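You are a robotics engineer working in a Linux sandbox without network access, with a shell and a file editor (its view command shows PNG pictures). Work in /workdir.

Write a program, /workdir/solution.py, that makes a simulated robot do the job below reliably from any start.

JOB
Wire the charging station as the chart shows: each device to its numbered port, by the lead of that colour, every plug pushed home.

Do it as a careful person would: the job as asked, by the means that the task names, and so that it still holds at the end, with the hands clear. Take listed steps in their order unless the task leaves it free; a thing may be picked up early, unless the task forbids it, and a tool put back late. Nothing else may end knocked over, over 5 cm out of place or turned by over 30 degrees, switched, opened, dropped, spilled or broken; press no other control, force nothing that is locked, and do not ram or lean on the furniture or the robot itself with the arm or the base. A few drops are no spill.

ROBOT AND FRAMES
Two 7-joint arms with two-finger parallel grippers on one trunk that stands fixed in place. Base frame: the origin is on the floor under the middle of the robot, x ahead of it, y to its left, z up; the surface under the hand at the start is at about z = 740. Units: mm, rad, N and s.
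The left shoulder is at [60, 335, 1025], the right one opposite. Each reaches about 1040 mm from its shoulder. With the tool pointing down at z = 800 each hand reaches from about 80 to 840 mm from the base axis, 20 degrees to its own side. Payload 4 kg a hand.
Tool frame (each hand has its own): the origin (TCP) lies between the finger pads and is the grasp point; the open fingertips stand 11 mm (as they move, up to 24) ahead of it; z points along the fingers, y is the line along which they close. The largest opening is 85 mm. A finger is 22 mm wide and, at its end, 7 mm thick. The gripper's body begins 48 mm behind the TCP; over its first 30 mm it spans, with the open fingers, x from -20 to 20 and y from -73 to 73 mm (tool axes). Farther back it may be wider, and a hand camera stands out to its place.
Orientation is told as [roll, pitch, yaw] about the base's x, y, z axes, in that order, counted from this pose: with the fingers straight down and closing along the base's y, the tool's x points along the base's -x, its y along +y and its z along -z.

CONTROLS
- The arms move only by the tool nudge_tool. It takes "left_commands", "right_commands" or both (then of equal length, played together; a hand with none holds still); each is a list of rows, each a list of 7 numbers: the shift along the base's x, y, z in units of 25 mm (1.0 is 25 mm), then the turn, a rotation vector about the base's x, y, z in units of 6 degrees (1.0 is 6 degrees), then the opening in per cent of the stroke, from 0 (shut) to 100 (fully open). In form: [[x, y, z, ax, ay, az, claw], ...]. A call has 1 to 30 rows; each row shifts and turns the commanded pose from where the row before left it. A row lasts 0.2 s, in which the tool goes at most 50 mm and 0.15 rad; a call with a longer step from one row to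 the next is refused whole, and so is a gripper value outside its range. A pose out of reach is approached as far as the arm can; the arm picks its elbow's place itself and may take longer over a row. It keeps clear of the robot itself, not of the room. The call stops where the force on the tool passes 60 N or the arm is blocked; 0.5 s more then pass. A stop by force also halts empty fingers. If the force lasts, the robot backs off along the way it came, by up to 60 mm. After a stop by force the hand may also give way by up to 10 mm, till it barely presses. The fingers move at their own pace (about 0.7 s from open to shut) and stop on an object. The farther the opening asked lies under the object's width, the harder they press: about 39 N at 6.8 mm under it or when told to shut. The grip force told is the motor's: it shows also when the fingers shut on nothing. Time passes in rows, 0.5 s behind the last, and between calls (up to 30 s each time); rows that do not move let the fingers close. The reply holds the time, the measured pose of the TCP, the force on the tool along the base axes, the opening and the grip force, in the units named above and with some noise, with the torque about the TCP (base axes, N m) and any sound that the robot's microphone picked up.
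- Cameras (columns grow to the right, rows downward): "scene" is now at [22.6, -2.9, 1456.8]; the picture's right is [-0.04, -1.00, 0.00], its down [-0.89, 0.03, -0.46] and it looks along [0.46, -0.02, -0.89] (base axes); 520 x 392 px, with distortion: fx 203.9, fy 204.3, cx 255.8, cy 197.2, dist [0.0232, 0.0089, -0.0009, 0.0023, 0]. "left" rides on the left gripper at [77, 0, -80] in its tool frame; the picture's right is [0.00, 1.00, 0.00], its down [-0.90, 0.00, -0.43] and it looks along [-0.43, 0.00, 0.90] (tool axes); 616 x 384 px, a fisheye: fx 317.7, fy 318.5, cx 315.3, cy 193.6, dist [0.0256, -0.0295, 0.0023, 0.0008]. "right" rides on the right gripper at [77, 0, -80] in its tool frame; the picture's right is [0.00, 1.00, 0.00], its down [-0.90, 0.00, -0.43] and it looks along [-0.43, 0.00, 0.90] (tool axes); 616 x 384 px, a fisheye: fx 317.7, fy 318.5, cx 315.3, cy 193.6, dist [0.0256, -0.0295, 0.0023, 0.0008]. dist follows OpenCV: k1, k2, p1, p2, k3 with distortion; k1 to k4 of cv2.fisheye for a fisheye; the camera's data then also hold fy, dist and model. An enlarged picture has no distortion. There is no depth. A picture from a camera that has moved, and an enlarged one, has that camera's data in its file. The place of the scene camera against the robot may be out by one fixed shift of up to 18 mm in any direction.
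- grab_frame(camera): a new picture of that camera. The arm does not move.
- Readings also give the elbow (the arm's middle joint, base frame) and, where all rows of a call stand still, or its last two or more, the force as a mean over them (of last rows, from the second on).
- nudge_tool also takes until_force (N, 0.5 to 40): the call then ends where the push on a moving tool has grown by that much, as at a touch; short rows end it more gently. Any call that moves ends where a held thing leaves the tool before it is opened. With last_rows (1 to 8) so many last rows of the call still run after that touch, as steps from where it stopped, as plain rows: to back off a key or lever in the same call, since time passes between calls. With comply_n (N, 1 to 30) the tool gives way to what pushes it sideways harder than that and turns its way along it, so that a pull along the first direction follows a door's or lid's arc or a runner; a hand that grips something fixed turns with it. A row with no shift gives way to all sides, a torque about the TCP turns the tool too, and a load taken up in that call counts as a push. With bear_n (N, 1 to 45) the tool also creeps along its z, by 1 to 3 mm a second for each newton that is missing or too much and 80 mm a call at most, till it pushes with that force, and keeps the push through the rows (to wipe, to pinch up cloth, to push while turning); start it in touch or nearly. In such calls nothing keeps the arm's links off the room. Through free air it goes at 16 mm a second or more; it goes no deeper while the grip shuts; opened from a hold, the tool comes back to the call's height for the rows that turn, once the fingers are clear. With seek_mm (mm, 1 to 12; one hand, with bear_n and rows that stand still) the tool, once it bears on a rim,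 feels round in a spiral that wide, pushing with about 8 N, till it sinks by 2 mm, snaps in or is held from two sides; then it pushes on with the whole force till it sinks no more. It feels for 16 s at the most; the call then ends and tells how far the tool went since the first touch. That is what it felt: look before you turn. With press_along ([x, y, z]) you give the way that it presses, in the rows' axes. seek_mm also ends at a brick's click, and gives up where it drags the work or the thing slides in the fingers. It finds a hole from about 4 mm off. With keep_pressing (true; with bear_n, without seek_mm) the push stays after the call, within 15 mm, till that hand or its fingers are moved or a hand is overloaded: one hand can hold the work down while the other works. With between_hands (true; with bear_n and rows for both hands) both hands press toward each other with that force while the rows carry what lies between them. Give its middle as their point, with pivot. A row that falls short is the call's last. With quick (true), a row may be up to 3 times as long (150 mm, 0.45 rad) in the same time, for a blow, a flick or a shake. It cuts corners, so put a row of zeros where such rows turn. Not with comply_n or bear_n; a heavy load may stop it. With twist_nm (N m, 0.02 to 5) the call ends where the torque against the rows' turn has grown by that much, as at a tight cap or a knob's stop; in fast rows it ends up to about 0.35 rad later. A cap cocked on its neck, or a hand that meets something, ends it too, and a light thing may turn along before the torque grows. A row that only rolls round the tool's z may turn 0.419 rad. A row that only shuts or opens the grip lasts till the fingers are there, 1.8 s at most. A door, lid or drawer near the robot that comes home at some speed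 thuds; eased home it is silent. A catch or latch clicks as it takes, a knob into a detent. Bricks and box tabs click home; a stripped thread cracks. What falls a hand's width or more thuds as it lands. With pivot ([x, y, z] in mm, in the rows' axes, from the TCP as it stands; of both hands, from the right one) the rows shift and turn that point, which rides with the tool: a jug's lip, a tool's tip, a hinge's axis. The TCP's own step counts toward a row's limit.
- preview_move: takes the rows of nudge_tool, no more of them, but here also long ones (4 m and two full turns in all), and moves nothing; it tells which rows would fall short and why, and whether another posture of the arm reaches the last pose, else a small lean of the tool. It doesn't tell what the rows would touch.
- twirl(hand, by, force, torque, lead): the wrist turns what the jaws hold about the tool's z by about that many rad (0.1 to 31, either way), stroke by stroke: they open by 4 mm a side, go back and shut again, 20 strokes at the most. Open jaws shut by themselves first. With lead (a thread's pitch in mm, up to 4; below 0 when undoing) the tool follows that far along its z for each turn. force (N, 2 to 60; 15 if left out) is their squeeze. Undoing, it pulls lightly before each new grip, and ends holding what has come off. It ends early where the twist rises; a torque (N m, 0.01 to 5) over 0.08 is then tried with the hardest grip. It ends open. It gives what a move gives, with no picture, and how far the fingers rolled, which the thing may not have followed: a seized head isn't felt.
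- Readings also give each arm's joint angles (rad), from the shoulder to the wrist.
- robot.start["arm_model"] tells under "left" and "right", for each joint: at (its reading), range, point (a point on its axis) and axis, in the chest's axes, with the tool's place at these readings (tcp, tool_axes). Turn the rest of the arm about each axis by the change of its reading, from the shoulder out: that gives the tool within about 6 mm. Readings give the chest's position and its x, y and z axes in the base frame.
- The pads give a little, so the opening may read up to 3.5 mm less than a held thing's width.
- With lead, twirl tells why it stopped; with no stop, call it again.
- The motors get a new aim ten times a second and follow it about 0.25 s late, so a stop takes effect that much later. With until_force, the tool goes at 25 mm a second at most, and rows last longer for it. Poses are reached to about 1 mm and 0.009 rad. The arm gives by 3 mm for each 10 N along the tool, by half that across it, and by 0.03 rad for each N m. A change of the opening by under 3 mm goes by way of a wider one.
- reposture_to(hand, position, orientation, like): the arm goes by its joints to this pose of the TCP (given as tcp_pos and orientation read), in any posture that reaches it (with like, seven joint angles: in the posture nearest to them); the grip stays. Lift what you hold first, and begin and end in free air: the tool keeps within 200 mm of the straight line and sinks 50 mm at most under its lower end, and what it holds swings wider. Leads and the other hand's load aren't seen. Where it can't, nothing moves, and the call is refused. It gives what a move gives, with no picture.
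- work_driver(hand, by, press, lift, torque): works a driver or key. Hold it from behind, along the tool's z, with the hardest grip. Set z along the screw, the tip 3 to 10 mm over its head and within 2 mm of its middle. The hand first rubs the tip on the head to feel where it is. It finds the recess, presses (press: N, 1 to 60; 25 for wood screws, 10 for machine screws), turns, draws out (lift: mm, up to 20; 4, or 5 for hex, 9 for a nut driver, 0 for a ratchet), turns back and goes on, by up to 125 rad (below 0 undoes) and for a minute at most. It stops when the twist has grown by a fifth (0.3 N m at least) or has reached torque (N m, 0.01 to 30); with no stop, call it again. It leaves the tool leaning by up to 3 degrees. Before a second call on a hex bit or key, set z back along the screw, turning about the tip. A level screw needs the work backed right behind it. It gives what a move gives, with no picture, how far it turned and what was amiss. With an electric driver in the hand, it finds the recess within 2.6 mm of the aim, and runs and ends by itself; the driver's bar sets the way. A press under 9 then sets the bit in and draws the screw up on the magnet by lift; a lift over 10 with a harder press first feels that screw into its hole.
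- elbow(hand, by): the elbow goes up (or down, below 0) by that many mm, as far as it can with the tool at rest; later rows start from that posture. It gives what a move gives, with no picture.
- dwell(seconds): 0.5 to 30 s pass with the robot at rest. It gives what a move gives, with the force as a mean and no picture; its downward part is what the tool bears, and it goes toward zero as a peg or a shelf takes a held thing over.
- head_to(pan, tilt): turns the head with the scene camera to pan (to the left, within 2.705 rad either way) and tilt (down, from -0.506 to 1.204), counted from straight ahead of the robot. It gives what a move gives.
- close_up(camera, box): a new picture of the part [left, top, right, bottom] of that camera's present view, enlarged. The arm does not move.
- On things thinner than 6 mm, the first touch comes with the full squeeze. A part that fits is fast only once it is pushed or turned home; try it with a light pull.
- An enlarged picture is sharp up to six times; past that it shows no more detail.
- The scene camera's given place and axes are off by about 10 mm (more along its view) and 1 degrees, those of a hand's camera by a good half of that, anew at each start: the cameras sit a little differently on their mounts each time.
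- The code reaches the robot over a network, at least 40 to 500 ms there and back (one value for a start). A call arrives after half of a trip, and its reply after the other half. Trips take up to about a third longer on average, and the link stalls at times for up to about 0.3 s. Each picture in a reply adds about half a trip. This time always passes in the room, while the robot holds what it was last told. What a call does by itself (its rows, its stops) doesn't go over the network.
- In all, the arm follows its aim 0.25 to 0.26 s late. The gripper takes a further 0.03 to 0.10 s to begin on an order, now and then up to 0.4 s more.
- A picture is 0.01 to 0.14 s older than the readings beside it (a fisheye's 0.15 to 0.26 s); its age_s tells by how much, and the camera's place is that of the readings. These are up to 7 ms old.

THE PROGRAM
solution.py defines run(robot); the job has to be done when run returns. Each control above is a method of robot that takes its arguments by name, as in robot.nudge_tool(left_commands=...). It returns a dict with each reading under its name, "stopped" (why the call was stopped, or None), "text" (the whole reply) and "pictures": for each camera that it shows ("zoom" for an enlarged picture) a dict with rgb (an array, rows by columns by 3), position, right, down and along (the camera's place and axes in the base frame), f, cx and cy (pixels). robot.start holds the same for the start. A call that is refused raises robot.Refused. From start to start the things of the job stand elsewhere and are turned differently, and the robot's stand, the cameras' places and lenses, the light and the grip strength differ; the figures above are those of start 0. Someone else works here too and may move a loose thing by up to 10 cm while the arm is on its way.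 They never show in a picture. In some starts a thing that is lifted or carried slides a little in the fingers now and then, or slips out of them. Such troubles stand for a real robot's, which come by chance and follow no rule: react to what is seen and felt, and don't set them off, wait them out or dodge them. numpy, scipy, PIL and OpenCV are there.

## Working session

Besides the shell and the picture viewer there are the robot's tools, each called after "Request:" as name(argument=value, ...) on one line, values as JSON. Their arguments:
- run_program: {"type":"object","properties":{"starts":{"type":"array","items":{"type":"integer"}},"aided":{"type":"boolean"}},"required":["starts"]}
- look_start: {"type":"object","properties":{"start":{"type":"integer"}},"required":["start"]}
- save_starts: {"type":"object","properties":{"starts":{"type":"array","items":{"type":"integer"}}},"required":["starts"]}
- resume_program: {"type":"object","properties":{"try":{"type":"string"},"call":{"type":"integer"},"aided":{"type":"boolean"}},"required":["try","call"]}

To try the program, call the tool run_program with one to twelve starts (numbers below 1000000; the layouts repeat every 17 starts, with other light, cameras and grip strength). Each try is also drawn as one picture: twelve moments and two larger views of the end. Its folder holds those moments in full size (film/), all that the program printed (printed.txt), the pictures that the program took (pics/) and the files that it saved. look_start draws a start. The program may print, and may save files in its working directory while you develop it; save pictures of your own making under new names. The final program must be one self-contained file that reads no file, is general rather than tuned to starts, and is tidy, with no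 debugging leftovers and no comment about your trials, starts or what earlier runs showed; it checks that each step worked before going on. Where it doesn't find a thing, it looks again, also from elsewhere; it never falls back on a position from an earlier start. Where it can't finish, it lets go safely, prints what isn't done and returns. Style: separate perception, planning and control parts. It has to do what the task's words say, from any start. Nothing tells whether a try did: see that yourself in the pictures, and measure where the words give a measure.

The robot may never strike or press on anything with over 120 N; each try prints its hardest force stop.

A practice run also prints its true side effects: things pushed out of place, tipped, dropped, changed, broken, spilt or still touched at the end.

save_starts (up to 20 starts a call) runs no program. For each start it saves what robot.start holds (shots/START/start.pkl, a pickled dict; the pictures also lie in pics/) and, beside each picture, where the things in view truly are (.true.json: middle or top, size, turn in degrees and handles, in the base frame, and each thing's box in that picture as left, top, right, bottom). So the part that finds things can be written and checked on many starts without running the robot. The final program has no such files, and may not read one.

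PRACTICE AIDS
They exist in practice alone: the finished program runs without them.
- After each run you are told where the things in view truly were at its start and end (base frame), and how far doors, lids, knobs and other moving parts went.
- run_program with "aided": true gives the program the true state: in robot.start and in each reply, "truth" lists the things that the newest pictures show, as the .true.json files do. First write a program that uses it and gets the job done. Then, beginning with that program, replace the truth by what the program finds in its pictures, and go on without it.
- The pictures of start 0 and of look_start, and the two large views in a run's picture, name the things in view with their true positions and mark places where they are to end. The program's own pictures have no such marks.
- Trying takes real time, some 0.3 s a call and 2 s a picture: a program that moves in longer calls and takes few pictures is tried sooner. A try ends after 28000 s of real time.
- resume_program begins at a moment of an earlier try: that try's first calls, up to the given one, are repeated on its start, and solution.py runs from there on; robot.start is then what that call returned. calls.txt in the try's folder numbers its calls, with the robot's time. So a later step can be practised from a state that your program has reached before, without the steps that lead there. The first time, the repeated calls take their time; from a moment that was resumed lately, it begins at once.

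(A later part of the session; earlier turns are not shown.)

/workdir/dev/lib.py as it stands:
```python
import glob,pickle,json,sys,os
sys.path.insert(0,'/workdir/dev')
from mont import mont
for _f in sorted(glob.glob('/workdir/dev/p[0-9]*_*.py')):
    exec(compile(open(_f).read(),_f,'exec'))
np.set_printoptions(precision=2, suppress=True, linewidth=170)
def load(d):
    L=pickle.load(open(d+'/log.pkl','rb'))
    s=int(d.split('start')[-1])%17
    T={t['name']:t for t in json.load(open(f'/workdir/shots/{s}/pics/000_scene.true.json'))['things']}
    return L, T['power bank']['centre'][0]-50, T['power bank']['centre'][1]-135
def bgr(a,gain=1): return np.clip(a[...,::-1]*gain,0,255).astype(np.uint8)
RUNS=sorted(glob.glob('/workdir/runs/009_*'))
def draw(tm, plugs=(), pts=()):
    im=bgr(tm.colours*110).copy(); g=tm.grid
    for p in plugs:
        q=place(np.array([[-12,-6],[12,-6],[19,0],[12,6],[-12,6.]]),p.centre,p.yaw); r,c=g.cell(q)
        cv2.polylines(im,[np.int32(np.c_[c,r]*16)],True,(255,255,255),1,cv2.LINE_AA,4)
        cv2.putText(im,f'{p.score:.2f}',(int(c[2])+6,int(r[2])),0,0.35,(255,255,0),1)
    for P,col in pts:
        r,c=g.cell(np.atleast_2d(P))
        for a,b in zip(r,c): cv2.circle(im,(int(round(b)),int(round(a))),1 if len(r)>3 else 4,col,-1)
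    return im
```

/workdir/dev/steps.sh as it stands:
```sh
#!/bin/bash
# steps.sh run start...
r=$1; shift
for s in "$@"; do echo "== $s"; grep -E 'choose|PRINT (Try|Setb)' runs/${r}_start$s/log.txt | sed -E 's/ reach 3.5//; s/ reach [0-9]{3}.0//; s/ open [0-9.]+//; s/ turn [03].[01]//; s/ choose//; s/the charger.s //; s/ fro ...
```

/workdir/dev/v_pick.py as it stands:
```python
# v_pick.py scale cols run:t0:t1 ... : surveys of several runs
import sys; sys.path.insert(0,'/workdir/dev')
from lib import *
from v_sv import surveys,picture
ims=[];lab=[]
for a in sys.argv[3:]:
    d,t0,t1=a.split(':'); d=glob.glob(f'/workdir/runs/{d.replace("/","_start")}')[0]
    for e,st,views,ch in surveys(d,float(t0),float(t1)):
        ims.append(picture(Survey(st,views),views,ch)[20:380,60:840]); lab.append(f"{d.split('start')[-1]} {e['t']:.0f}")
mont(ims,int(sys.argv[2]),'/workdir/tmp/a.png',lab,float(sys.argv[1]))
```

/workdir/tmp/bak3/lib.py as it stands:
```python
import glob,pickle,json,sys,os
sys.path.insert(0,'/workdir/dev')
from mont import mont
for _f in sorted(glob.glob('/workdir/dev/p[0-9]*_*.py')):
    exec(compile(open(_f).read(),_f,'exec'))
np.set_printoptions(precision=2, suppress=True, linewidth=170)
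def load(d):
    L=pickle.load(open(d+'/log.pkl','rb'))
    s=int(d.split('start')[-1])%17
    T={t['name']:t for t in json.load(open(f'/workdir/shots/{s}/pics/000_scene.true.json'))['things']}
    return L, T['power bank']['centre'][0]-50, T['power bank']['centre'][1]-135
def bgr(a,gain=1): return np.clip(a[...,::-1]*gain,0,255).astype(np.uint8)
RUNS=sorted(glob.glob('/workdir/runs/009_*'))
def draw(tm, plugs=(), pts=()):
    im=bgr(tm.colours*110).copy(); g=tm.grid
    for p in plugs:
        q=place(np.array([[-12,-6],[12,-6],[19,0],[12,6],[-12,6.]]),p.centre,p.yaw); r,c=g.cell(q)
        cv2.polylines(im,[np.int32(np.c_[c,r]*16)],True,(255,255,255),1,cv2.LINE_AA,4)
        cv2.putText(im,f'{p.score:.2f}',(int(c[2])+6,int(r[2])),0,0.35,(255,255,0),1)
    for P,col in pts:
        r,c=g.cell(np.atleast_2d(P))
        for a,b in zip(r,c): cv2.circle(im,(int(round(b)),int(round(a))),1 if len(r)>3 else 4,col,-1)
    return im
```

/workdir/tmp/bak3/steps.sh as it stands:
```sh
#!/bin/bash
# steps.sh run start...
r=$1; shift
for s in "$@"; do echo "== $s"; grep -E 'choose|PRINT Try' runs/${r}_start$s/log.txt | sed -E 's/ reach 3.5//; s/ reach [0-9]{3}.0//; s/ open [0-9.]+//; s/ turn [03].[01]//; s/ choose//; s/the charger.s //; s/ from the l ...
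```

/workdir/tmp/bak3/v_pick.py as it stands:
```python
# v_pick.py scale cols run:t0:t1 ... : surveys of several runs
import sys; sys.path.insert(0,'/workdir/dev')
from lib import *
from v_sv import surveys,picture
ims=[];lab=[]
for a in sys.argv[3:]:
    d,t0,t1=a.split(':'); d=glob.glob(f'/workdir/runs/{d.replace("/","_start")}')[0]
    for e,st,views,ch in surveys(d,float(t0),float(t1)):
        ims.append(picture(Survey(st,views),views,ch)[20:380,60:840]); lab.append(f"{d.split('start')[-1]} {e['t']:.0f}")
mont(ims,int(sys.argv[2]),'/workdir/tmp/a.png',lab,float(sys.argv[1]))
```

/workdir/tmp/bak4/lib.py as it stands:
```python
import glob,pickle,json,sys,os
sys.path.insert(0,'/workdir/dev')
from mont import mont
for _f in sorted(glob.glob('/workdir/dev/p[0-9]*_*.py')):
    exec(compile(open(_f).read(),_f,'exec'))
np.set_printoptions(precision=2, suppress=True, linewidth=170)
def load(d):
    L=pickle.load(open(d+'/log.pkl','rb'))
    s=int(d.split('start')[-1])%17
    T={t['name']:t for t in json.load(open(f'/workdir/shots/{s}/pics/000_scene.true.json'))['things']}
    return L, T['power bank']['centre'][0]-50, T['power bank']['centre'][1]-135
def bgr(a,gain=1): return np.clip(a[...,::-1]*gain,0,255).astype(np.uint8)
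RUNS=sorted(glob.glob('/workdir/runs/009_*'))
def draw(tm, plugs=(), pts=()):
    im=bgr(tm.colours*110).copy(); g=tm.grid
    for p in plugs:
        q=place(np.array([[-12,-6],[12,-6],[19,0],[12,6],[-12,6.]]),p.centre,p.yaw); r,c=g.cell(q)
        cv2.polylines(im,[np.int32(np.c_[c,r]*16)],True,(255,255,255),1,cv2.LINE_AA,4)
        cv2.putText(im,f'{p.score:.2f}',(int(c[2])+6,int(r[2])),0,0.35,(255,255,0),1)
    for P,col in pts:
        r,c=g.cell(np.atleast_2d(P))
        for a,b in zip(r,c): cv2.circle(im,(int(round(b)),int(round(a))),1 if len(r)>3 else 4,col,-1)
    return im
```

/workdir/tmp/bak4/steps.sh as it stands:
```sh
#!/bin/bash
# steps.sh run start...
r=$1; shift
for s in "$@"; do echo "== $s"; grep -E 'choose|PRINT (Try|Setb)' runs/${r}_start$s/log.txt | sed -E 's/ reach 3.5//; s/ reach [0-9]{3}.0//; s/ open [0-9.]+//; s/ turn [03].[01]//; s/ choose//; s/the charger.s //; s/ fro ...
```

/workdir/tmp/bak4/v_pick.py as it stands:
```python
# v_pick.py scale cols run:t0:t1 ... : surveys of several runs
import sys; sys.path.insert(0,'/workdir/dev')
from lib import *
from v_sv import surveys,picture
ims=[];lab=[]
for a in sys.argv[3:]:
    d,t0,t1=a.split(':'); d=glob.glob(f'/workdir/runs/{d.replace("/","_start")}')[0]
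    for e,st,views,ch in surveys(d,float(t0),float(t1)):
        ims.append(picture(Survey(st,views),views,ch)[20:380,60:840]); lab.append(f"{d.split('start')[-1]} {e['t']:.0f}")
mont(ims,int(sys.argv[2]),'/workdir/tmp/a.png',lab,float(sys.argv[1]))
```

Request:
run_program(starts=[316,401,418,234,404,405,412,413,400,403])

```text
start 316: the program ran to its end; ended at 849 s after 462 calls; force stops 0; side effects: none; picture: runs/035_start316/film.png
truly, at the start (base frame, mm): red lead middle [363.0, 62.0, 743.0]; red plug middle [471.0, 12.0, 744.0], turned -127.0 degrees; red plug middle [439.0, -31.0, 744.0], turned -128.0 degrees; blue lead middle [281.0, -210.0, 742.0]; blue plug middle [395.0, -247.0, 744.0], turned -122.0 degrees; blue plug middle [366.0, -295.0, 744.0], turned -122.0 degrees; yellow lead middle [366.0, 111.0, 743.0]; yellow plug middle [482.0, 116.0, 744.0], turned -97.0 degrees; yellow plug middle [481.0, 79.0, 744.0], turned -99.0 degrees; green lead middle [376.0, -99.0, 742.0]; green plug middle [491.0, -65.0, 744.0], turned -87.0 degrees; green plug middle [493.0, -121.0, 744.0], turned -87.0 degrees; travel speaker middle [583.0, -245.0, 775.0], turned -90.0 degrees; pocket router middle [589.0, -345.0, 768.0], turned -90.0 degrees; power bank middle [590.0, 25.0, 768.0], turned -90.0 degrees; loan phone middle [612.0, 125.0, 768.0], turned -90.0 degrees
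truly, at the end (base frame, mm): red lead middle [423.0, 15.0, 754.0]; red plug middle [528.0, 126.0, 768.0], turned -90.0 degrees; red plug middle [528.0, -92.0, 768.0], turned -90.0 degrees; blue lead middle [413.0, -16.0, 755.0]; blue plug middle [528.0, 26.0, 768.0], turned -90.0 degrees; blue plug middle [528.0, -56.0, 768.0], turned -90.0 degrees; yellow lead middle [413.0, -200.0, 755.0]; yellow plug middle [528.0, -164.0, 768.0], turned -90.0 degrees; yellow plug middle [528.0, -245.0, 768.0], turned -90.0 degrees; green lead middle [425.0, -233.0, 754.0]; green plug middle [528.0, -127.0, 768.0], turned -90.0 degrees; green plug middle [528.0, -345.0, 768.0], turned -90.0 degrees; switch module middle [296.0, 557.0, 752.0], turned -92.0 degrees; switch module middle [296.0, 504.0, 752.0], turned -86.0 degrees; scrap tray middle [335.0, -580.0, 755.0], turned -90.0 degrees; switch module middle [296.0, 610.0, 752.0], turned -85.0 degrees
All eight plugs are home.

start 401: the program ran to its end; ended at 909 s after 467 calls; force stops 0; side effects: none; picture: runs/035_start401/film.png
truly, at the start (base frame, mm): red lead middle [363.0, 62.0, 743.0]; red plug middle [471.0, 12.0, 744.0], turned -127.0 degrees; red plug middle [439.0, -31.0, 744.0], turned -128.0 degrees; blue lead middle [281.0, -210.0, 742.0]; blue plug middle [395.0, -247.0, 744.0], turned -122.0 degrees; blue plug middle [366.0, -295.0, 744.0], turned -122.0 degrees; yellow lead middle [366.0, 111.0, 743.0]; yellow plug middle [482.0, 116.0, 744.0], turned -97.0 degrees; yellow plug middle [481.0, 79.0, 744.0], turned -99.0 degrees; green lead middle [376.0, -99.0, 742.0]; green plug middle [491.0, -65.0, 744.0], turned -87.0 degrees; green plug middle [493.0, -121.0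, 744.0], turned -87.0 degrees; travel speaker middle [583.0, -245.0, 775.0], turned -90.0 degrees; pocket router middle [589.0, -345.0, 768.0], turned -90.0 degrees; power bank middle [590.0, 25.0, 768.0], turned -90.0 degrees; loan phone middle [612.0, 125.0, 768.0], turned -90.0 degrees
truly, at the end (base frame, mm): red lead middle [423.0, 15.0, 753.0]; red plug middle [528.0, 124.0, 768.0], turned -90.0 degrees; red plug middle [528.0, -91.0, 768.0], turned -90.0 degrees; blue lead middle [413.0, -22.0, 755.0]; blue plug middle [528.0, 24.0, 768.0], turned -90.0 degrees; blue plug middle [528.0, -56.0, 768.0], turned -90.0 degrees; yellow lead middle [413.0, -201.0, 755.0]; yellow plug middle [528.0, -164.0, 768.0], turned -90.0 degrees; yellow plug middle [528.0, -244.0, 768.0], turned -90.0 degrees; green lead middle [424.0, -236.0, 754.0]; green plug middle [528.0, -128.0, 768.0], turned -90.0 degrees; green plug middle [528.0, -344.0, 768.0], turned -90.0 degrees; switch module middle [296.0, 557.0, 752.0], turned -92.0 degrees; switch module middle [296.0, 504.0, 752.0], turned -86.0 degrees; scrap tray middle [335.0, -580.0, 755.0], turned -90.0 degrees; switch module middle [296.0, 610.0, 752.0], turned -85.0 degrees
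All eight plugs are home.

start 418: the program ran to its end; ended at 912 s after 456 calls; force stops 0; side effects: none; picture: runs/035_start418/film.png
truly, at the start (base frame, mm): red lead middle [363.0, 62.0, 743.0]; red plug middle [471.0, 12.0, 744.0], turned -127.0 degrees; red plug middle [439.0, -31.0, 744.0], turned -128.0 degrees; blue lead middle [281.0, -210.0, 742.0]; blue plug middle [395.0, -247.0, 744.0], turned -122.0 degrees; blue plug middle [366.0, -295.0, 744.0], turned -122.0 degrees; yellow lead middle [366.0, 111.0, 743.0]; yellow plug middle [482.0, 116.0, 744.0], turned -97.0 degrees; yellow plug middle [481.0, 79.0, 744.0], turned -99.0 degrees; green lead middle [376.0, -99.0, 742.0]; green plug middle [491.0, -65.0, 744.0], turned -87.0 degrees; green plug middle [493.0, -121.0, 744.0], turned -87.0 degrees; power bank middle [590.0, 25.0, 768.0], turned -90.0 degrees; loan phone middle [612.0, 125.0, 768.0], turned -90.0 degrees; travel speaker middle [583.0, -245.0, 775.0], turned -90.0 degrees; pocket router middle [589.0, -345.0, 768.0], turned -90.0 degrees
truly, at the end (base frame, mm): red lead middle [423.0, 14.0, 754.0]; red plug middle [528.0, 125.0, 768.0], turned -90.0 degrees; red plug middle [528.0, -91.0, 768.0], turned -90.0 degrees; blue lead middle [413.0, -17.0, 755.0]; blue plug middle [528.0, 26.0, 768.0], turned -90.0 degrees; blue plug middle [528.0, -56.0, 768.0], turned -90.0 degrees; yellow lead middle [413.0, -201.0, 755.0]; yellow plug middle [528.0, -164.0, 768.0], turned -90.0 degrees; yellow plug middle [528.0, -245.0, 768.0], turned -90.0 degrees; green lead middle [424.0, -236.0, 753.0]; green plug middle [528.0, -128.0, 768.0], turned -90.0 degrees; green plug middle [528.0, -345.0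, 768.0], turned -90.0 degrees; switch module middle [296.0, 557.0, 752.0], turned -92.0 degrees; switch module middle [296.0, 504.0, 752.0], turned -86.0 degrees; scrap tray middle [335.0, -580.0, 755.0], turned -90.0 degrees; switch module middle [296.0, 610.0, 752.0], turned -85.0 degrees
All eight plugs are home.

start 234: the program ran to its end; ended at 979 s after 607 calls; force stops 0; side effects: none; picture: runs/035_start234/film.png
truly, at the start (base frame, mm): red lead middle [333.0, -125.0, 743.0]; red plug middle [418.0, -39.0, 744.0], turned -57.0 degrees; red plug middle [445.0, -86.0, 744.0], turned -60.0 degrees; blue lead middle [316.0, -313.0, 742.0]; blue plug middle [436.0, -318.0, 744.0], turned -106.0 degrees; blue plug middle [420.0, -372.0, 744.0], turned -106.0 degrees; yellow lead middle [302.0, -20.0, 742.0]; yellow plug middle [382.0, 70.0, 744.0], turned -55.0 degrees; yellow plug middle [414.0, 24.0, 744.0], turned -55.0 degrees; green lead middle [315.0, -180.0, 743.0]; green plug middle [436.0, -198.0, 744.0], turned -109.0 degrees; green plug middle [411.0, -247.0, 744.0], turned -112.0 degrees; power bank middle [540.0, 25.0, 768.0], turned -90.0 degrees; loan phone middle [562.0, 125.0, 768.0], turned -90.0 degrees; pocket router middle [539.0, -345.0, 768.0], turned -90.0 degrees; travel speaker middle [533.0, -245.0, 775.0], turned -90.0 degrees
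truly, at the end (base frame, mm): red lead middle [373.0, 16.0, 756.0]; red plug middle [478.0, 125.0, 768.0], turned -90.0 degrees; red plug middle [478.0, -92.0, 768.0], turned -90.0 degrees; blue lead middle [363.0, -11.0, 753.0]; blue plug middle [478.0, 25.0, 768.0], turned -90.0 degrees; blue plug middle [478.0, -55.0, 768.0], turned -90.0 degrees; yellow lead middle [363.0, -205.0, 755.0]; yellow plug middle [478.0, -164.0, 768.0], turned -90.0 degrees; yellow plug middle [478.0, -244.0, 768.0], turned -90.0 degrees; green lead middle [374.0, -236.0, 753.0]; green plug middle [478.0, -128.0, 768.0], turned -90.0 degrees; green plug middle [478.0, -344.0, 768.0], turned -90.0 degrees; scrap tray middle [285.0, -580.0, 755.0], turned -90.0 degrees; switch module middle [246.0, 557.0, 752.0], turned -92.0 degrees; switch module middle [246.0, 504.0, 752.0], turned -86.0 degrees; wide rocker middle [332.0, 482.0, 744.0], turned -94.0 degrees
All eight plugs are home.

start 404: the program ran to its end; ended at 911 s after 506 calls; force stops 0; side effects: none; picture: runs/035_start404/film.png
truly, at the start (base frame, mm): red lead middle [333.0, -125.0, 743.0]; red plug middle [418.0, -39.0, 744.0], turned -57.0 degrees; red plug middle [445.0, -86.0, 744.0], turned -60.0 degrees; blue lead middle [316.0, -313.0, 742.0]; blue plug middle [436.0, -318.0, 744.0], turned -106.0 degrees; blue plug middle [420.0, -372.0, 744.0], turned -106.0 degrees; yellow lead middle [302.0, -20.0, 742.0]; yellow plug middle [382.0, 70.0, 744.0], turned -55.0 degrees; yellow plug middle [414.0, 24.0, 744.0], turned -55.0 degrees; green lead middle [315.0, -180.0, 743.0]; green plug middle [436.0, -198.0, 744.0], turned -109.0 degrees; green plug middle [411.0, -247.0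, 744.0], turned -112.0 degrees; power bank middle [540.0, 25.0, 768.0], turned -90.0 degrees; pocket router middle [539.0, -345.0, 768.0], turned -90.0 degrees; travel speaker middle [533.0, -245.0, 775.0], turned -90.0 degrees; loan phone middle [562.0, 125.0, 768.0], turned -90.0 degrees
truly, at the end (base frame, mm): red lead middle [373.0, 15.0, 756.0]; red plug middle [478.0, 125.0, 768.0], turned -90.0 degrees; red plug middle [478.0, -92.0, 768.0], turned -90.0 degrees; blue lead middle [363.0, -10.0, 753.0]; blue plug middle [478.0, 25.0, 768.0], turned -90.0 degrees; blue plug middle [478.0, -56.0, 768.0], turned -90.0 degrees; yellow lead middle [363.0, -207.0, 755.0]; yellow plug middle [478.0, -164.0, 768.0], turned -90.0 degrees; yellow plug middle [478.0, -245.0, 768.0], turned -90.0 degrees; green lead middle [374.0, -236.0, 753.0]; green plug middle [478.0, -128.0, 768.0], turned -90.0 degrees; green plug middle [478.0, -345.0, 768.0], turned -90.0 degrees; scrap tray middle [285.0, -580.0, 755.0], turned -90.0 degrees; switch module middle [246.0, 557.0, 752.0], turned -92.0 degrees; wide rocker middle [332.0, 482.0, 744.0], turned -94.0 degrees; switch module middle [246.0, 504.0, 752.0], turned -86.0 degrees
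All eight plugs are home.

start 405: the program ran to its end; ended at 988 s after 451 calls; force stops 0; side effects: none; picture: runs/035_start405/film.png
truly, at the start (base frame, mm): red lead middle [413.0, -76.0, 742.0]; red plug middle [514.0, -11.0, 744.0], turned -71.0 degrees; red plug middle [532.0, -64.0, 744.0], turned -71.0 degrees; blue lead middle [438.0, -239.0, 743.0]; blue plug middle [553.0, -272.0, 744.0], turned -119.0 degrees; blue plug middle [525.0, -322.0, 744.0], turned -119.0 degrees; yellow lead middle [380.0, 77.0, 742.0]; yellow plug middle [500.0, 83.0, 744.0], turned -101.0 degrees; yellow plug middle [489.0, 28.0, 744.0], turned -101.0 degrees; green lead middle [414.0, -260.0, 744.0]; green plug middle [503.0, -178.0, 745.0], turned -62.0 degrees; green plug middle [528.0, -228.0, 745.0], turned -60.0 degrees; travel speaker middle [633.0, -245.0, 775.0], turned -90.0 degrees; pocket router middle [639.0, -345.0, 768.0], turned -90.0 degrees; power bank middle [640.0, 25.0, 768.0], turned -90.0 degrees; loan phone middle [662.0, 125.0, 768.0], turned -90.0 degrees
truly, at the end (base frame, mm): red lead middle [473.0, 16.0, 753.0]; red plug middle [578.0, 124.0, 768.0], turned -90.0 degrees; red plug middle [578.0, -91.0, 768.0], turned -90.0 degrees; blue lead middle [463.0, -17.0, 754.0]; blue plug middle [578.0, 24.0, 768.0], turned -90.0 degrees; blue plug middle [578.0, -55.0, 768.0], turned -90.0 degrees; yellow lead middle [463.0, -201.0, 754.0]; yellow plug middle [578.0, -164.0, 768.0], turned -90.0 degrees; yellow plug middle [578.0, -245.0, 768.0], turned -90.0 degrees; green lead middle [474.0, -235.0, 753.0]; green plug middle [578.0, -128.0, 768.0], turned -90.0 degrees; green plug middle [578.0, -344.0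, 768.0], turned -90.0 degrees; switch module middle [346.0, 557.0, 752.0], turned -92.0 degrees; switch module middle [346.0, 504.0, 752.0], turned -86.0 degrees; scrap tray middle [385.0, -580.0, 755.0], turned -90.0 degrees; switch module middle [346.0, 610.0, 752.0], turned -85.0 degrees
All eight plugs are home.

start 412: the program ran to its end; ended at 838 s after 475 calls; force stops 0; side effects: none; picture: runs/035_start412/film.png
truly, at the start (base frame, mm): red lead middle [354.0, 105.0, 744.0]; red plug middle [473.0, 70.0, 745.0], turned -120.0 degrees; red plug middle [436.0, 21.0, 744.0], turned -117.0 degrees; blue lead middle [363.0, -182.0, 742.0]; blue plug middle [483.0, -187.0, 744.0], turned -106.0 degrees; blue plug middle [468.0, -240.0, 744.0], turned -106.0 degrees; yellow lead middle [360.0, 102.0, 744.0]; yellow plug middle [454.0, 175.0, 744.0], turned -69.0 degrees; yellow plug middle [481.0, 122.0, 744.0], turned -66.0 degrees; green lead middle [375.0, -27.0, 742.0]; green plug middle [490.0, -61.0, 744.0], turned -120.0 degrees; green plug middle [462.0, -110.0, 744.0], turned -120.0 degrees; pocket router middle [589.0, -245.0, 768.0], turned -90.0 degrees; travel speaker middle [583.0, -145.0, 775.0], turned -90.0 degrees; power bank middle [590.0, 125.0, 768.0], turned -90.0 degrees; loan phone middle [612.0, 225.0, 768.0], turned -90.0 degrees
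truly, at the end (base frame, mm): red lead middle [423.0, 116.0, 753.0]; red plug middle [528.0, 225.0, 768.0], turned -90.0 degrees; red plug middle [528.0, 8.0, 768.0], turned -90.0 degrees; blue lead middle [413.0, 81.0, 754.0]; blue plug middle [528.0, 125.0, 768.0], turned -90.0 degrees; blue plug middle [528.0, 44.0, 768.0], turned -90.0 degrees; yellow lead middle [413.0, -100.0, 755.0]; yellow plug middle [528.0, -63.0, 768.0], turned -90.0 degrees; yellow plug middle [528.0, -144.0, 768.0], turned -90.0 degrees; green lead middle [424.0, -135.0, 753.0]; green plug middle [528.0, -28.0, 768.0], turned -90.0 degrees; green plug middle [528.0, -244.0, 768.0], turned -90.0 degrees; switch module middle [296.0, 551.0, 752.0], turned -93.0 degrees; switch module middle [296.0, 604.0, 752.0], turned -86.0 degrees; scrap tray middle [335.0, -480.0, 755.0], turned -90.0 degrees; earpiece speaker middle [350.0, -610.0, 749.0], turned -90.0 degrees
All eight plugs are home.

start 413: the program ran to its end; ended at 879 s after 436 calls; force stops 0; side effects: none; picture: runs/035_start413/film.png
truly, at the start (base frame, mm): red lead middle [346.0, -40.0, 742.0]; red plug middle [435.0, 40.0, 744.0], turned -62.0 degrees; red plug middle [462.0, -9.0, 744.0], turned -62.0 degrees; blue lead middle [331.0, -278.0, 743.0]; blue plug middle [451.0, -268.0, 744.0], turned -92.0 degrees; blue plug middle [441.0, -319.0, 744.0], turned -100.0 degrees; yellow lead middle [263.0, 97.0, 742.0]; yellow plug middle [380.0, 69.0, 744.0], turned -117.0 degrees; yellow plug middle [354.0, 19.0, 744.0], turned -117.0 degrees; green lead middle [336.0, -205.0, 743.0]; green plug middle [443.0, -144.0, 744.0], turned -74.0 degrees; green plug middle [453.0, -200.0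, 744.0], turned -73.0 degrees; power bank middle [590.0, 75.0, 768.0], turned -90.0 degrees; pocket router middle [589.0, -295.0, 768.0], turned -90.0 degrees; loan phone middle [612.0, 175.0, 768.0], turned -90.0 degrees; travel speaker middle [583.0, -195.0, 775.0], turned -90.0 degrees
truly, at the end (base frame, mm): red lead middle [423.0, 66.0, 753.0]; red plug middle [528.0, 175.0, 768.0], turned -90.0 degrees; red plug middle [528.0, -41.0, 768.0], turned -90.0 degrees; blue lead middle [413.0, 34.0, 754.0]; blue plug middle [528.0, 75.0, 768.0], turned -90.0 degrees; blue plug middle [528.0, -5.0, 768.0], turned -90.0 degrees; yellow lead middle [413.0, -154.0, 755.0]; yellow plug middle [528.0, -113.0, 768.0], turned -90.0 degrees; yellow plug middle [528.0, -194.0, 768.0], turned -90.0 degrees; green lead middle [424.0, -185.0, 753.0]; green plug middle [528.0, -78.0, 768.0], turned -90.0 degrees; green plug middle [528.0, -294.0, 768.0], turned -90.0 degrees; switch module middle [296.0, 554.0, 752.0], turned -86.0 degrees; switch module middle [296.0, 501.0, 752.0], turned -93.0 degrees; scrap tray middle [335.0, -530.0, 755.0], turned -90.0 degrees; switch module middle [296.0, 607.0, 752.0], turned -92.0 degrees
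All eight plugs are home.

start 400: the program ran to its end; ended at 1419 s after 750 calls; force stops 0; side effects: none; picture: runs/035_start400/film.png
truly, at the start (base frame, mm): red lead middle [352.0, 45.0, 743.0]; red plug middle [448.0, 118.0, 744.0], turned -65.0 degrees; red plug middle [470.0, 65.0, 744.0], turned -66.0 degrees; blue lead middle [316.0, -141.0, 742.0]; blue plug middle [434.0, -162.0, 744.0], turned -114.0 degrees; blue plug middle [412.0, -213.0, 744.0], turned -114.0 degrees; yellow lead middle [386.0, 234.0, 742.0]; yellow plug middle [502.0, 267.0, 744.0], turned -87.0 degrees; yellow plug middle [504.0, 211.0, 744.0], turned -87.0 degrees; green lead middle [333.0, 33.0, 744.0]; green plug middle [451.0, 13.0, 745.0], turned -113.0 degrees; green plug middle [428.0, -39.0, 744.0], turned -113.0 degrees; travel speaker middle [583.0, -145.0, 775.0], turned -90.0 degrees; pocket router middle [589.0, -245.0, 768.0], turned -90.0 degrees; power bank middle [590.0, 125.0, 768.0], turned -90.0 degrees; loan phone middle [612.0, 225.0, 768.0], turned -90.0 degrees
truly, at the end (base frame, mm): red lead middle [423.0, 115.0, 756.0]; red plug middle [528.0, 8.0, 768.0], turned 90.0 degrees; red plug middle [528.0, 224.0, 768.0], turned 90.0 degrees; blue lead middle [413.0, 91.0, 753.0]; blue plug middle [528.0, 124.0, 768.0], turned -90.0 degrees; blue plug middle [528.0, 44.0, 768.0], turned -90.0 degrees; yellow lead middle [413.0, -104.0, 754.0]; yellow plug middle [528.0, -64.0, 768.0], turned -90.0 degrees; yellow plug middle [528.0, -145.0, 768.0], turned -90.0 degrees; green lead middle [424.0, -135.0, 753.0]; green plug middle [528.0, -28.0, 768.0], turned -90.0 degrees; green plug middle [528.0, -245.0, 768.0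], turned -90.0 degrees; switch module middle [296.0, 551.0, 752.0], turned -93.0 degrees; switch module middle [296.0, 604.0, 752.0], turned -86.0 degrees; scrap tray middle [335.0, -480.0, 755.0], turned -90.0 degrees; earpiece speaker middle [350.0, -610.0, 749.0], turned -90.0 degrees
All eight plugs are home.

start 403: the program ran to its end; ended at 1009 s after 458 calls; force stops 0; side effects: none; picture: runs/035_start403/film.png
truly, at the start (base frame, mm): red lead middle [358.0, 114.0, 743.0]; red plug middle [476.0, 117.0, 744.0], turned -101.0 degrees; red plug middle [468.0, 63.0, 744.0], turned -102.0 degrees; blue lead middle [302.0, -154.0, 742.0]; blue plug middle [422.0, -165.0, 744.0], turned -109.0 degrees; blue plug middle [404.0, -218.0, 744.0], turned -109.0 degrees; yellow lead middle [342.0, 188.0, 743.0]; yellow plug middle [449.0, 246.0, 744.0], turned -74.0 degrees; yellow plug middle [460.0, 193.0, 744.0], turned -78.0 degrees; green lead middle [385.0, -3.0, 742.0]; green plug middle [502.0, 22.0, 744.0], turned -91.0 degrees; green plug middle [501.0, -34.0, 744.0], turned -91.0 degrees; power bank middle [590.0, 125.0, 768.0], turned -90.0 degrees; pocket router middle [589.0, -245.0, 768.0], turned -90.0 degrees; loan phone middle [612.0, 225.0, 768.0], turned -90.0 degrees; travel speaker middle [583.0, -145.0, 775.0], turned -90.0 degrees
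truly, at the end (base frame, mm): red lead middle [423.0, 116.0, 754.0]; red plug middle [528.0, 224.0, 768.0], turned -90.0 degrees; red plug middle [528.0, 8.0, 768.0], turned -90.0 degrees; blue lead middle [413.0, 82.0, 755.0]; blue plug middle [528.0, 125.0, 768.0], turned -90.0 degrees; blue plug middle [528.0, 44.0, 768.0], turned -90.0 degrees; yellow lead middle [413.0, -109.0, 754.0]; yellow plug middle [528.0, -64.0, 768.0], turned -90.0 degrees; yellow plug middle [528.0, -145.0, 768.0], turned -90.0 degrees; green lead middle [424.0, -136.0, 753.0]; green plug middle [528.0, -28.0, 768.0], turned -90.0 degrees; green plug middle [528.0, -245.0, 768.0], turned -90.0 degrees; switch module middle [296.0, 551.0, 752.0], turned -93.0 degrees; scrap tray middle [335.0, -480.0, 755.0], turned -90.0 degrees; switch module middle [296.0, 604.0, 752.0], turned -86.0 degrees; earpiece speaker middle [350.0, -610.0, 749.0], turned -90.0 degrees
All eight plugs are home.
```

```bash
cd /workdir; wc -l solution.py; cat tmp/resume.txt; dev/steps.sh 035 400 316 234; python3 dev/v_off.py '035_start*'
```

```text
1995 solution.py
032_start111 312
== 400
63 L green [-286 62] -> ([-296, -36], -0.15) LIFT;121 R green [-298 -39] -> ([-287, -4], -0.3) LIFT;176 R green [-122 -111] -> device 4;225 R green [-85 -28] -> port 3;273 L red [-233 -52] -> ([-296, 124], 0.0) LIFT;328 L red [-299 115] -> ([-296, 100], 0.15) LIFT;381 L red [-298 101] -> ([-296, 68], 0.3) LIFT;435 L red [-299 68] -> ([-296, 148], -0.15) LIFT;492 L red [-298 147] -> ([-296, 84], 0.15) LIFT;547 L yellow [-240 245] -> ([-296, -44], 0.0) LIFT;604 R yellow [-101 -4] -> port 4;651 R yellow [ -67 -115] -> device 3;712 L red [-299 86] -> ([-295, 164], -0.15) LIFT;765 R blue [-301 -92] -> ([-296, -36], 0.45) LIFT;823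 L blue [-140 83] -> device 2;868 L blue [-80 -2] -> port 1;913 L red [-105 123] -> device 1 CROWDED;927 !the fingers did not close on the red lead alone.;934 L red [-106 145] -> device 1 CROWDED;948 !the fingers did not close on the red lead alone.;957 L red [-106 145] -> device 1 CROWDED;973 !the fingers did not close on the red lead alone.;980 L red [-106 121] -> port 2 CROWDED;995 !the fingers did not close on the red lead alone.;1003 L red [-169 155] reach 71.0 -> ([-229, 192], -0.55);1036 L red [-162 156] -> device 1;1042 !there is no room for the fingers at the red lead.;1049 L red [-145 155] -> port 2;1095 L red [-119 11] -> device 1;1101 !there is no room for the fingers at the red lead.;1108 L red [-119 11] -> device 1;1113 !the red plug is not where it was seen.;1121 None;1124 L red [-160 33] reach 76.0 -> ([-223, 63], -0.45);1160 L red [-159 9] -> port 2;1205 L red [-74 85] -> device 1;

== 316
68 R green [-248 3] -> ([-287, -75], -0.3) LIFT;126 R green [-120 -176] -> device 4;173 R green [-80 -94] -> port 3;229 L red [-225 175] -> ([-296, 108], -0.0) LIFT;289 R red [-101 24] -> port 2;338 L red [-33 88] -> device 1;388 L blue [-332 -57] -> ([-296, 68], -0.15) LIFT;446 L blue [-100 85] -> device 2;494 R blue [-115 -32] -> port 1;542 R yellow [-267 230] -> ([-279, -52], -0.3) LIFT;598 R yellow [-82 -76] -> port 4;640 R yellow [ -94 -159] -> device 3;

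== 234
75 L green [-256 -42] -> ([-295, -172], 0.3) LIFT;148 L green [-289 -188] -> ([-287, -148], 0.6) LIFT;221 R green [-145 -24] -> port 3;270 R green [ -76 -129] -> device 4;317 R yellow [-260 42] -> ([-271, -20], -0.45) LIFT;377 R yellow [-89 -84] -> port 4;422 R yellow [-113 -159] -> device 3;466 L blue [-256 -170] -> ([-287, 195], -0.3) LIFT;530 R blue [-121 76] -> port 1;576 L blue [-78 195] -> device 2;622 R red [-65 8] reach 35.0 -> ([-122, -5], 0.4);659 L red [-279 -64] -> ([-296, 131], -0.0) LIFT;714 R red [-100 93] -> port 2;761 L red [-96 176] -> device 1;

7
```

View /workdir/tmp/a.png

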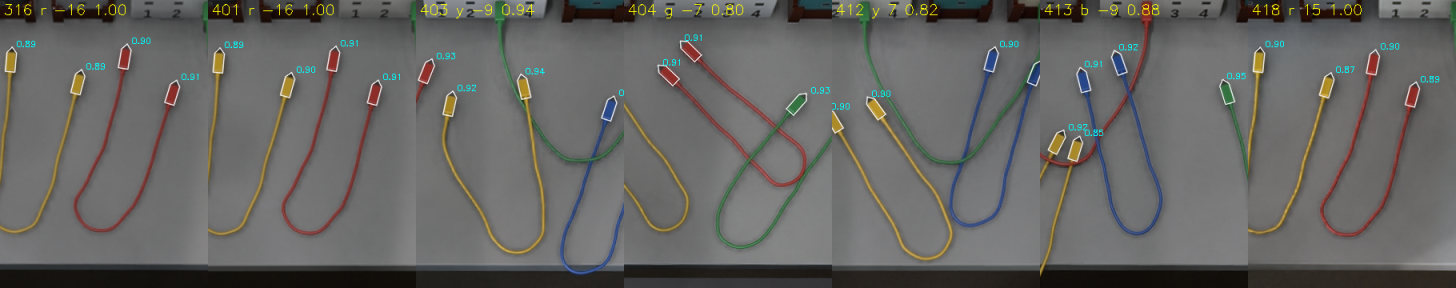

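```bash
cd /workdir && python3 dev/v_pick.py 0.6 3 035/400:55:450 035/400:900:920 035/400:1030:1130
```

```text
(no output)
```

View /workdir/tmp/a.png

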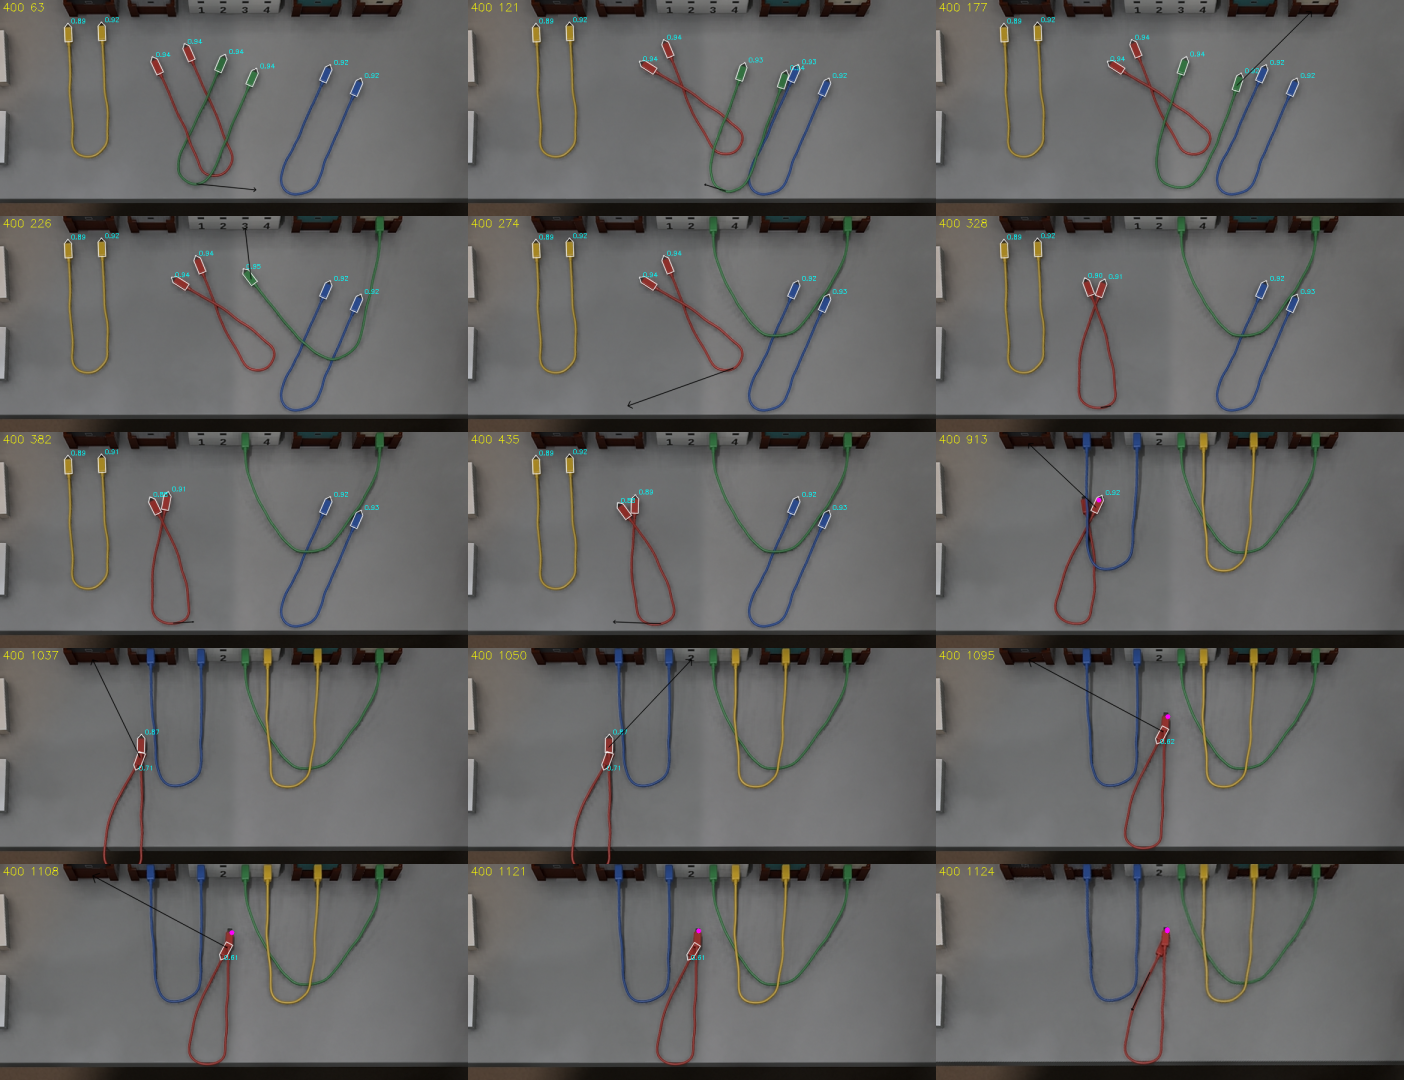

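Request:
resume_program(try="032_start111", call=312)

```text
start 111: the program ran to its end; ended at 2084 s after 709 calls; force stops 0; side effects: none; picture: runs/036_start111/film.png
truly, at the start (base frame, mm): red lead middle [352.0, 45.0, 743.0]; red plug middle [448.0, 118.0, 744.0], turned -65.0 degrees; red plug middle [470.0, 65.0, 744.0], turned -66.0 degrees; blue lead middle [316.0, -141.0, 742.0]; blue plug middle [434.0, -162.0, 744.0], turned -114.0 degrees; blue plug middle [412.0, -213.0, 744.0], turned -114.0 degrees; yellow lead middle [386.0, 234.0, 742.0]; yellow plug middle [502.0, 267.0, 744.0], turned -87.0 degrees; yellow plug middle [504.0, 211.0, 744.0], turned -87.0 degrees; green lead middle [333.0, 33.0, 744.0]; green plug middle [451.0, 13.0, 745.0], turned -113.0 degrees; green plug middle [428.0, -39.0, 744.0], turned -113.0 degrees; pocket router middle [589.0, -245.0, 768.0], turned -90.0 degrees; travel speaker middle [583.0, -145.0, 775.0], turned -90.0 degrees; loan phone middle [612.0, 225.0, 768.0], turned -90.0 degrees; power bank middle [590.0, 125.0, 768.0], turned -90.0 degrees
truly, at the end (base frame, mm): red lead middle [438.0, 122.0, 758.0]; red plug middle [528.0, 226.0, 768.0], turned 90.0 degrees; red plug middle [528.0, 8.0, 768.0], turned 90.0 degrees; blue lead middle [413.0, 84.0, 753.0]; blue plug middle [528.0, 126.0, 767.0], turned -90.0 degrees; blue plug middle [528.0, 44.0, 768.0], turned -90.0 degrees; yellow lead middle [414.0, -111.0, 753.0]; yellow plug middle [528.0, -64.0, 768.0], turned -90.0 degrees; yellow plug middle [528.0, -145.0, 768.0], turned -90.0 degrees; green lead middle [424.0, -134.0, 757.0]; green plug middle [528.0, -28.0, 768.0], turned -90.0 degrees;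 green plug middle [528.0, -245.0, 768.0], turned -90.0 degrees; switch module middle [296.0, 551.0, 752.0], turned -93.0 degrees; switch module middle [296.0, 604.0, 752.0], turned -86.0 degrees; scrap tray middle [335.0, -480.0, 755.0], turned -90.0 degrees; wide rocker middle [382.0, 518.0, 744.0], turned -93.0 degrees
All eight plugs are home.
```

```bash
cd /workdir && dev/steps.sh 036 111; python3 dev/v_pick.py 0.6 3 036/111:700:1150
```

```text
== 111
727 L red [-62 134] -> port 2 CROWDED;749 !the fingers did not close on the red lead alone.;758 L red [-62 134] -> port 2 CROWDED;777 !the fingers did not close on the red lead alone.;787 L red [-126 134] reach 67.0 -> ([-195, 138], -0.06);831 L red [-132 143] -> port 2 CROWDED;851 !the fingers did not close on the red lead alone.;861 L red [-132 143] -> port 2 CROWDED;882 !the fingers did not close on the red lead alone.;891 L red [-186 135] reach 59.0 -> ([-172, 97], -0.04);936 L red [-169 98] reach 55.0 -> ([-152, 79], -0.0);984 L red [-104 91] -> port 2 CROWDED;1005 !the fingers did not close on the red lead alone.;1014 L red [-149 80] reach 51.0 -> ([-172, 84], 0.06);1058 L red [-133 107] -> port 2;1115 L blue [-352 105] -> ([-287, 84], 0.15) LIFT;1206 L blue [-100 146] -> port 1;1261 L blue [-89 183] -> device 2;1313 L yellow [-239 236] -> ([-296, -132], 0.15) LIFT;1375 R yellow [-101 -156] -> device 3;1426 R yellow [-79 -52] -> port 4;1474 R green [-212 -17] -> port 3;1529 R green [-249 -106] reach 35.0 -> ([-218, -161], -0.4);1567 R green [-200 -192] -> device 4;1626 !no red plug shows in device 1.;1798 L red [-65 112] reach 35.0 -> ([-98, 169], 0.4);1839 L red [-66 180] -> device 1;
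```

View /workdir/tmp/a.png

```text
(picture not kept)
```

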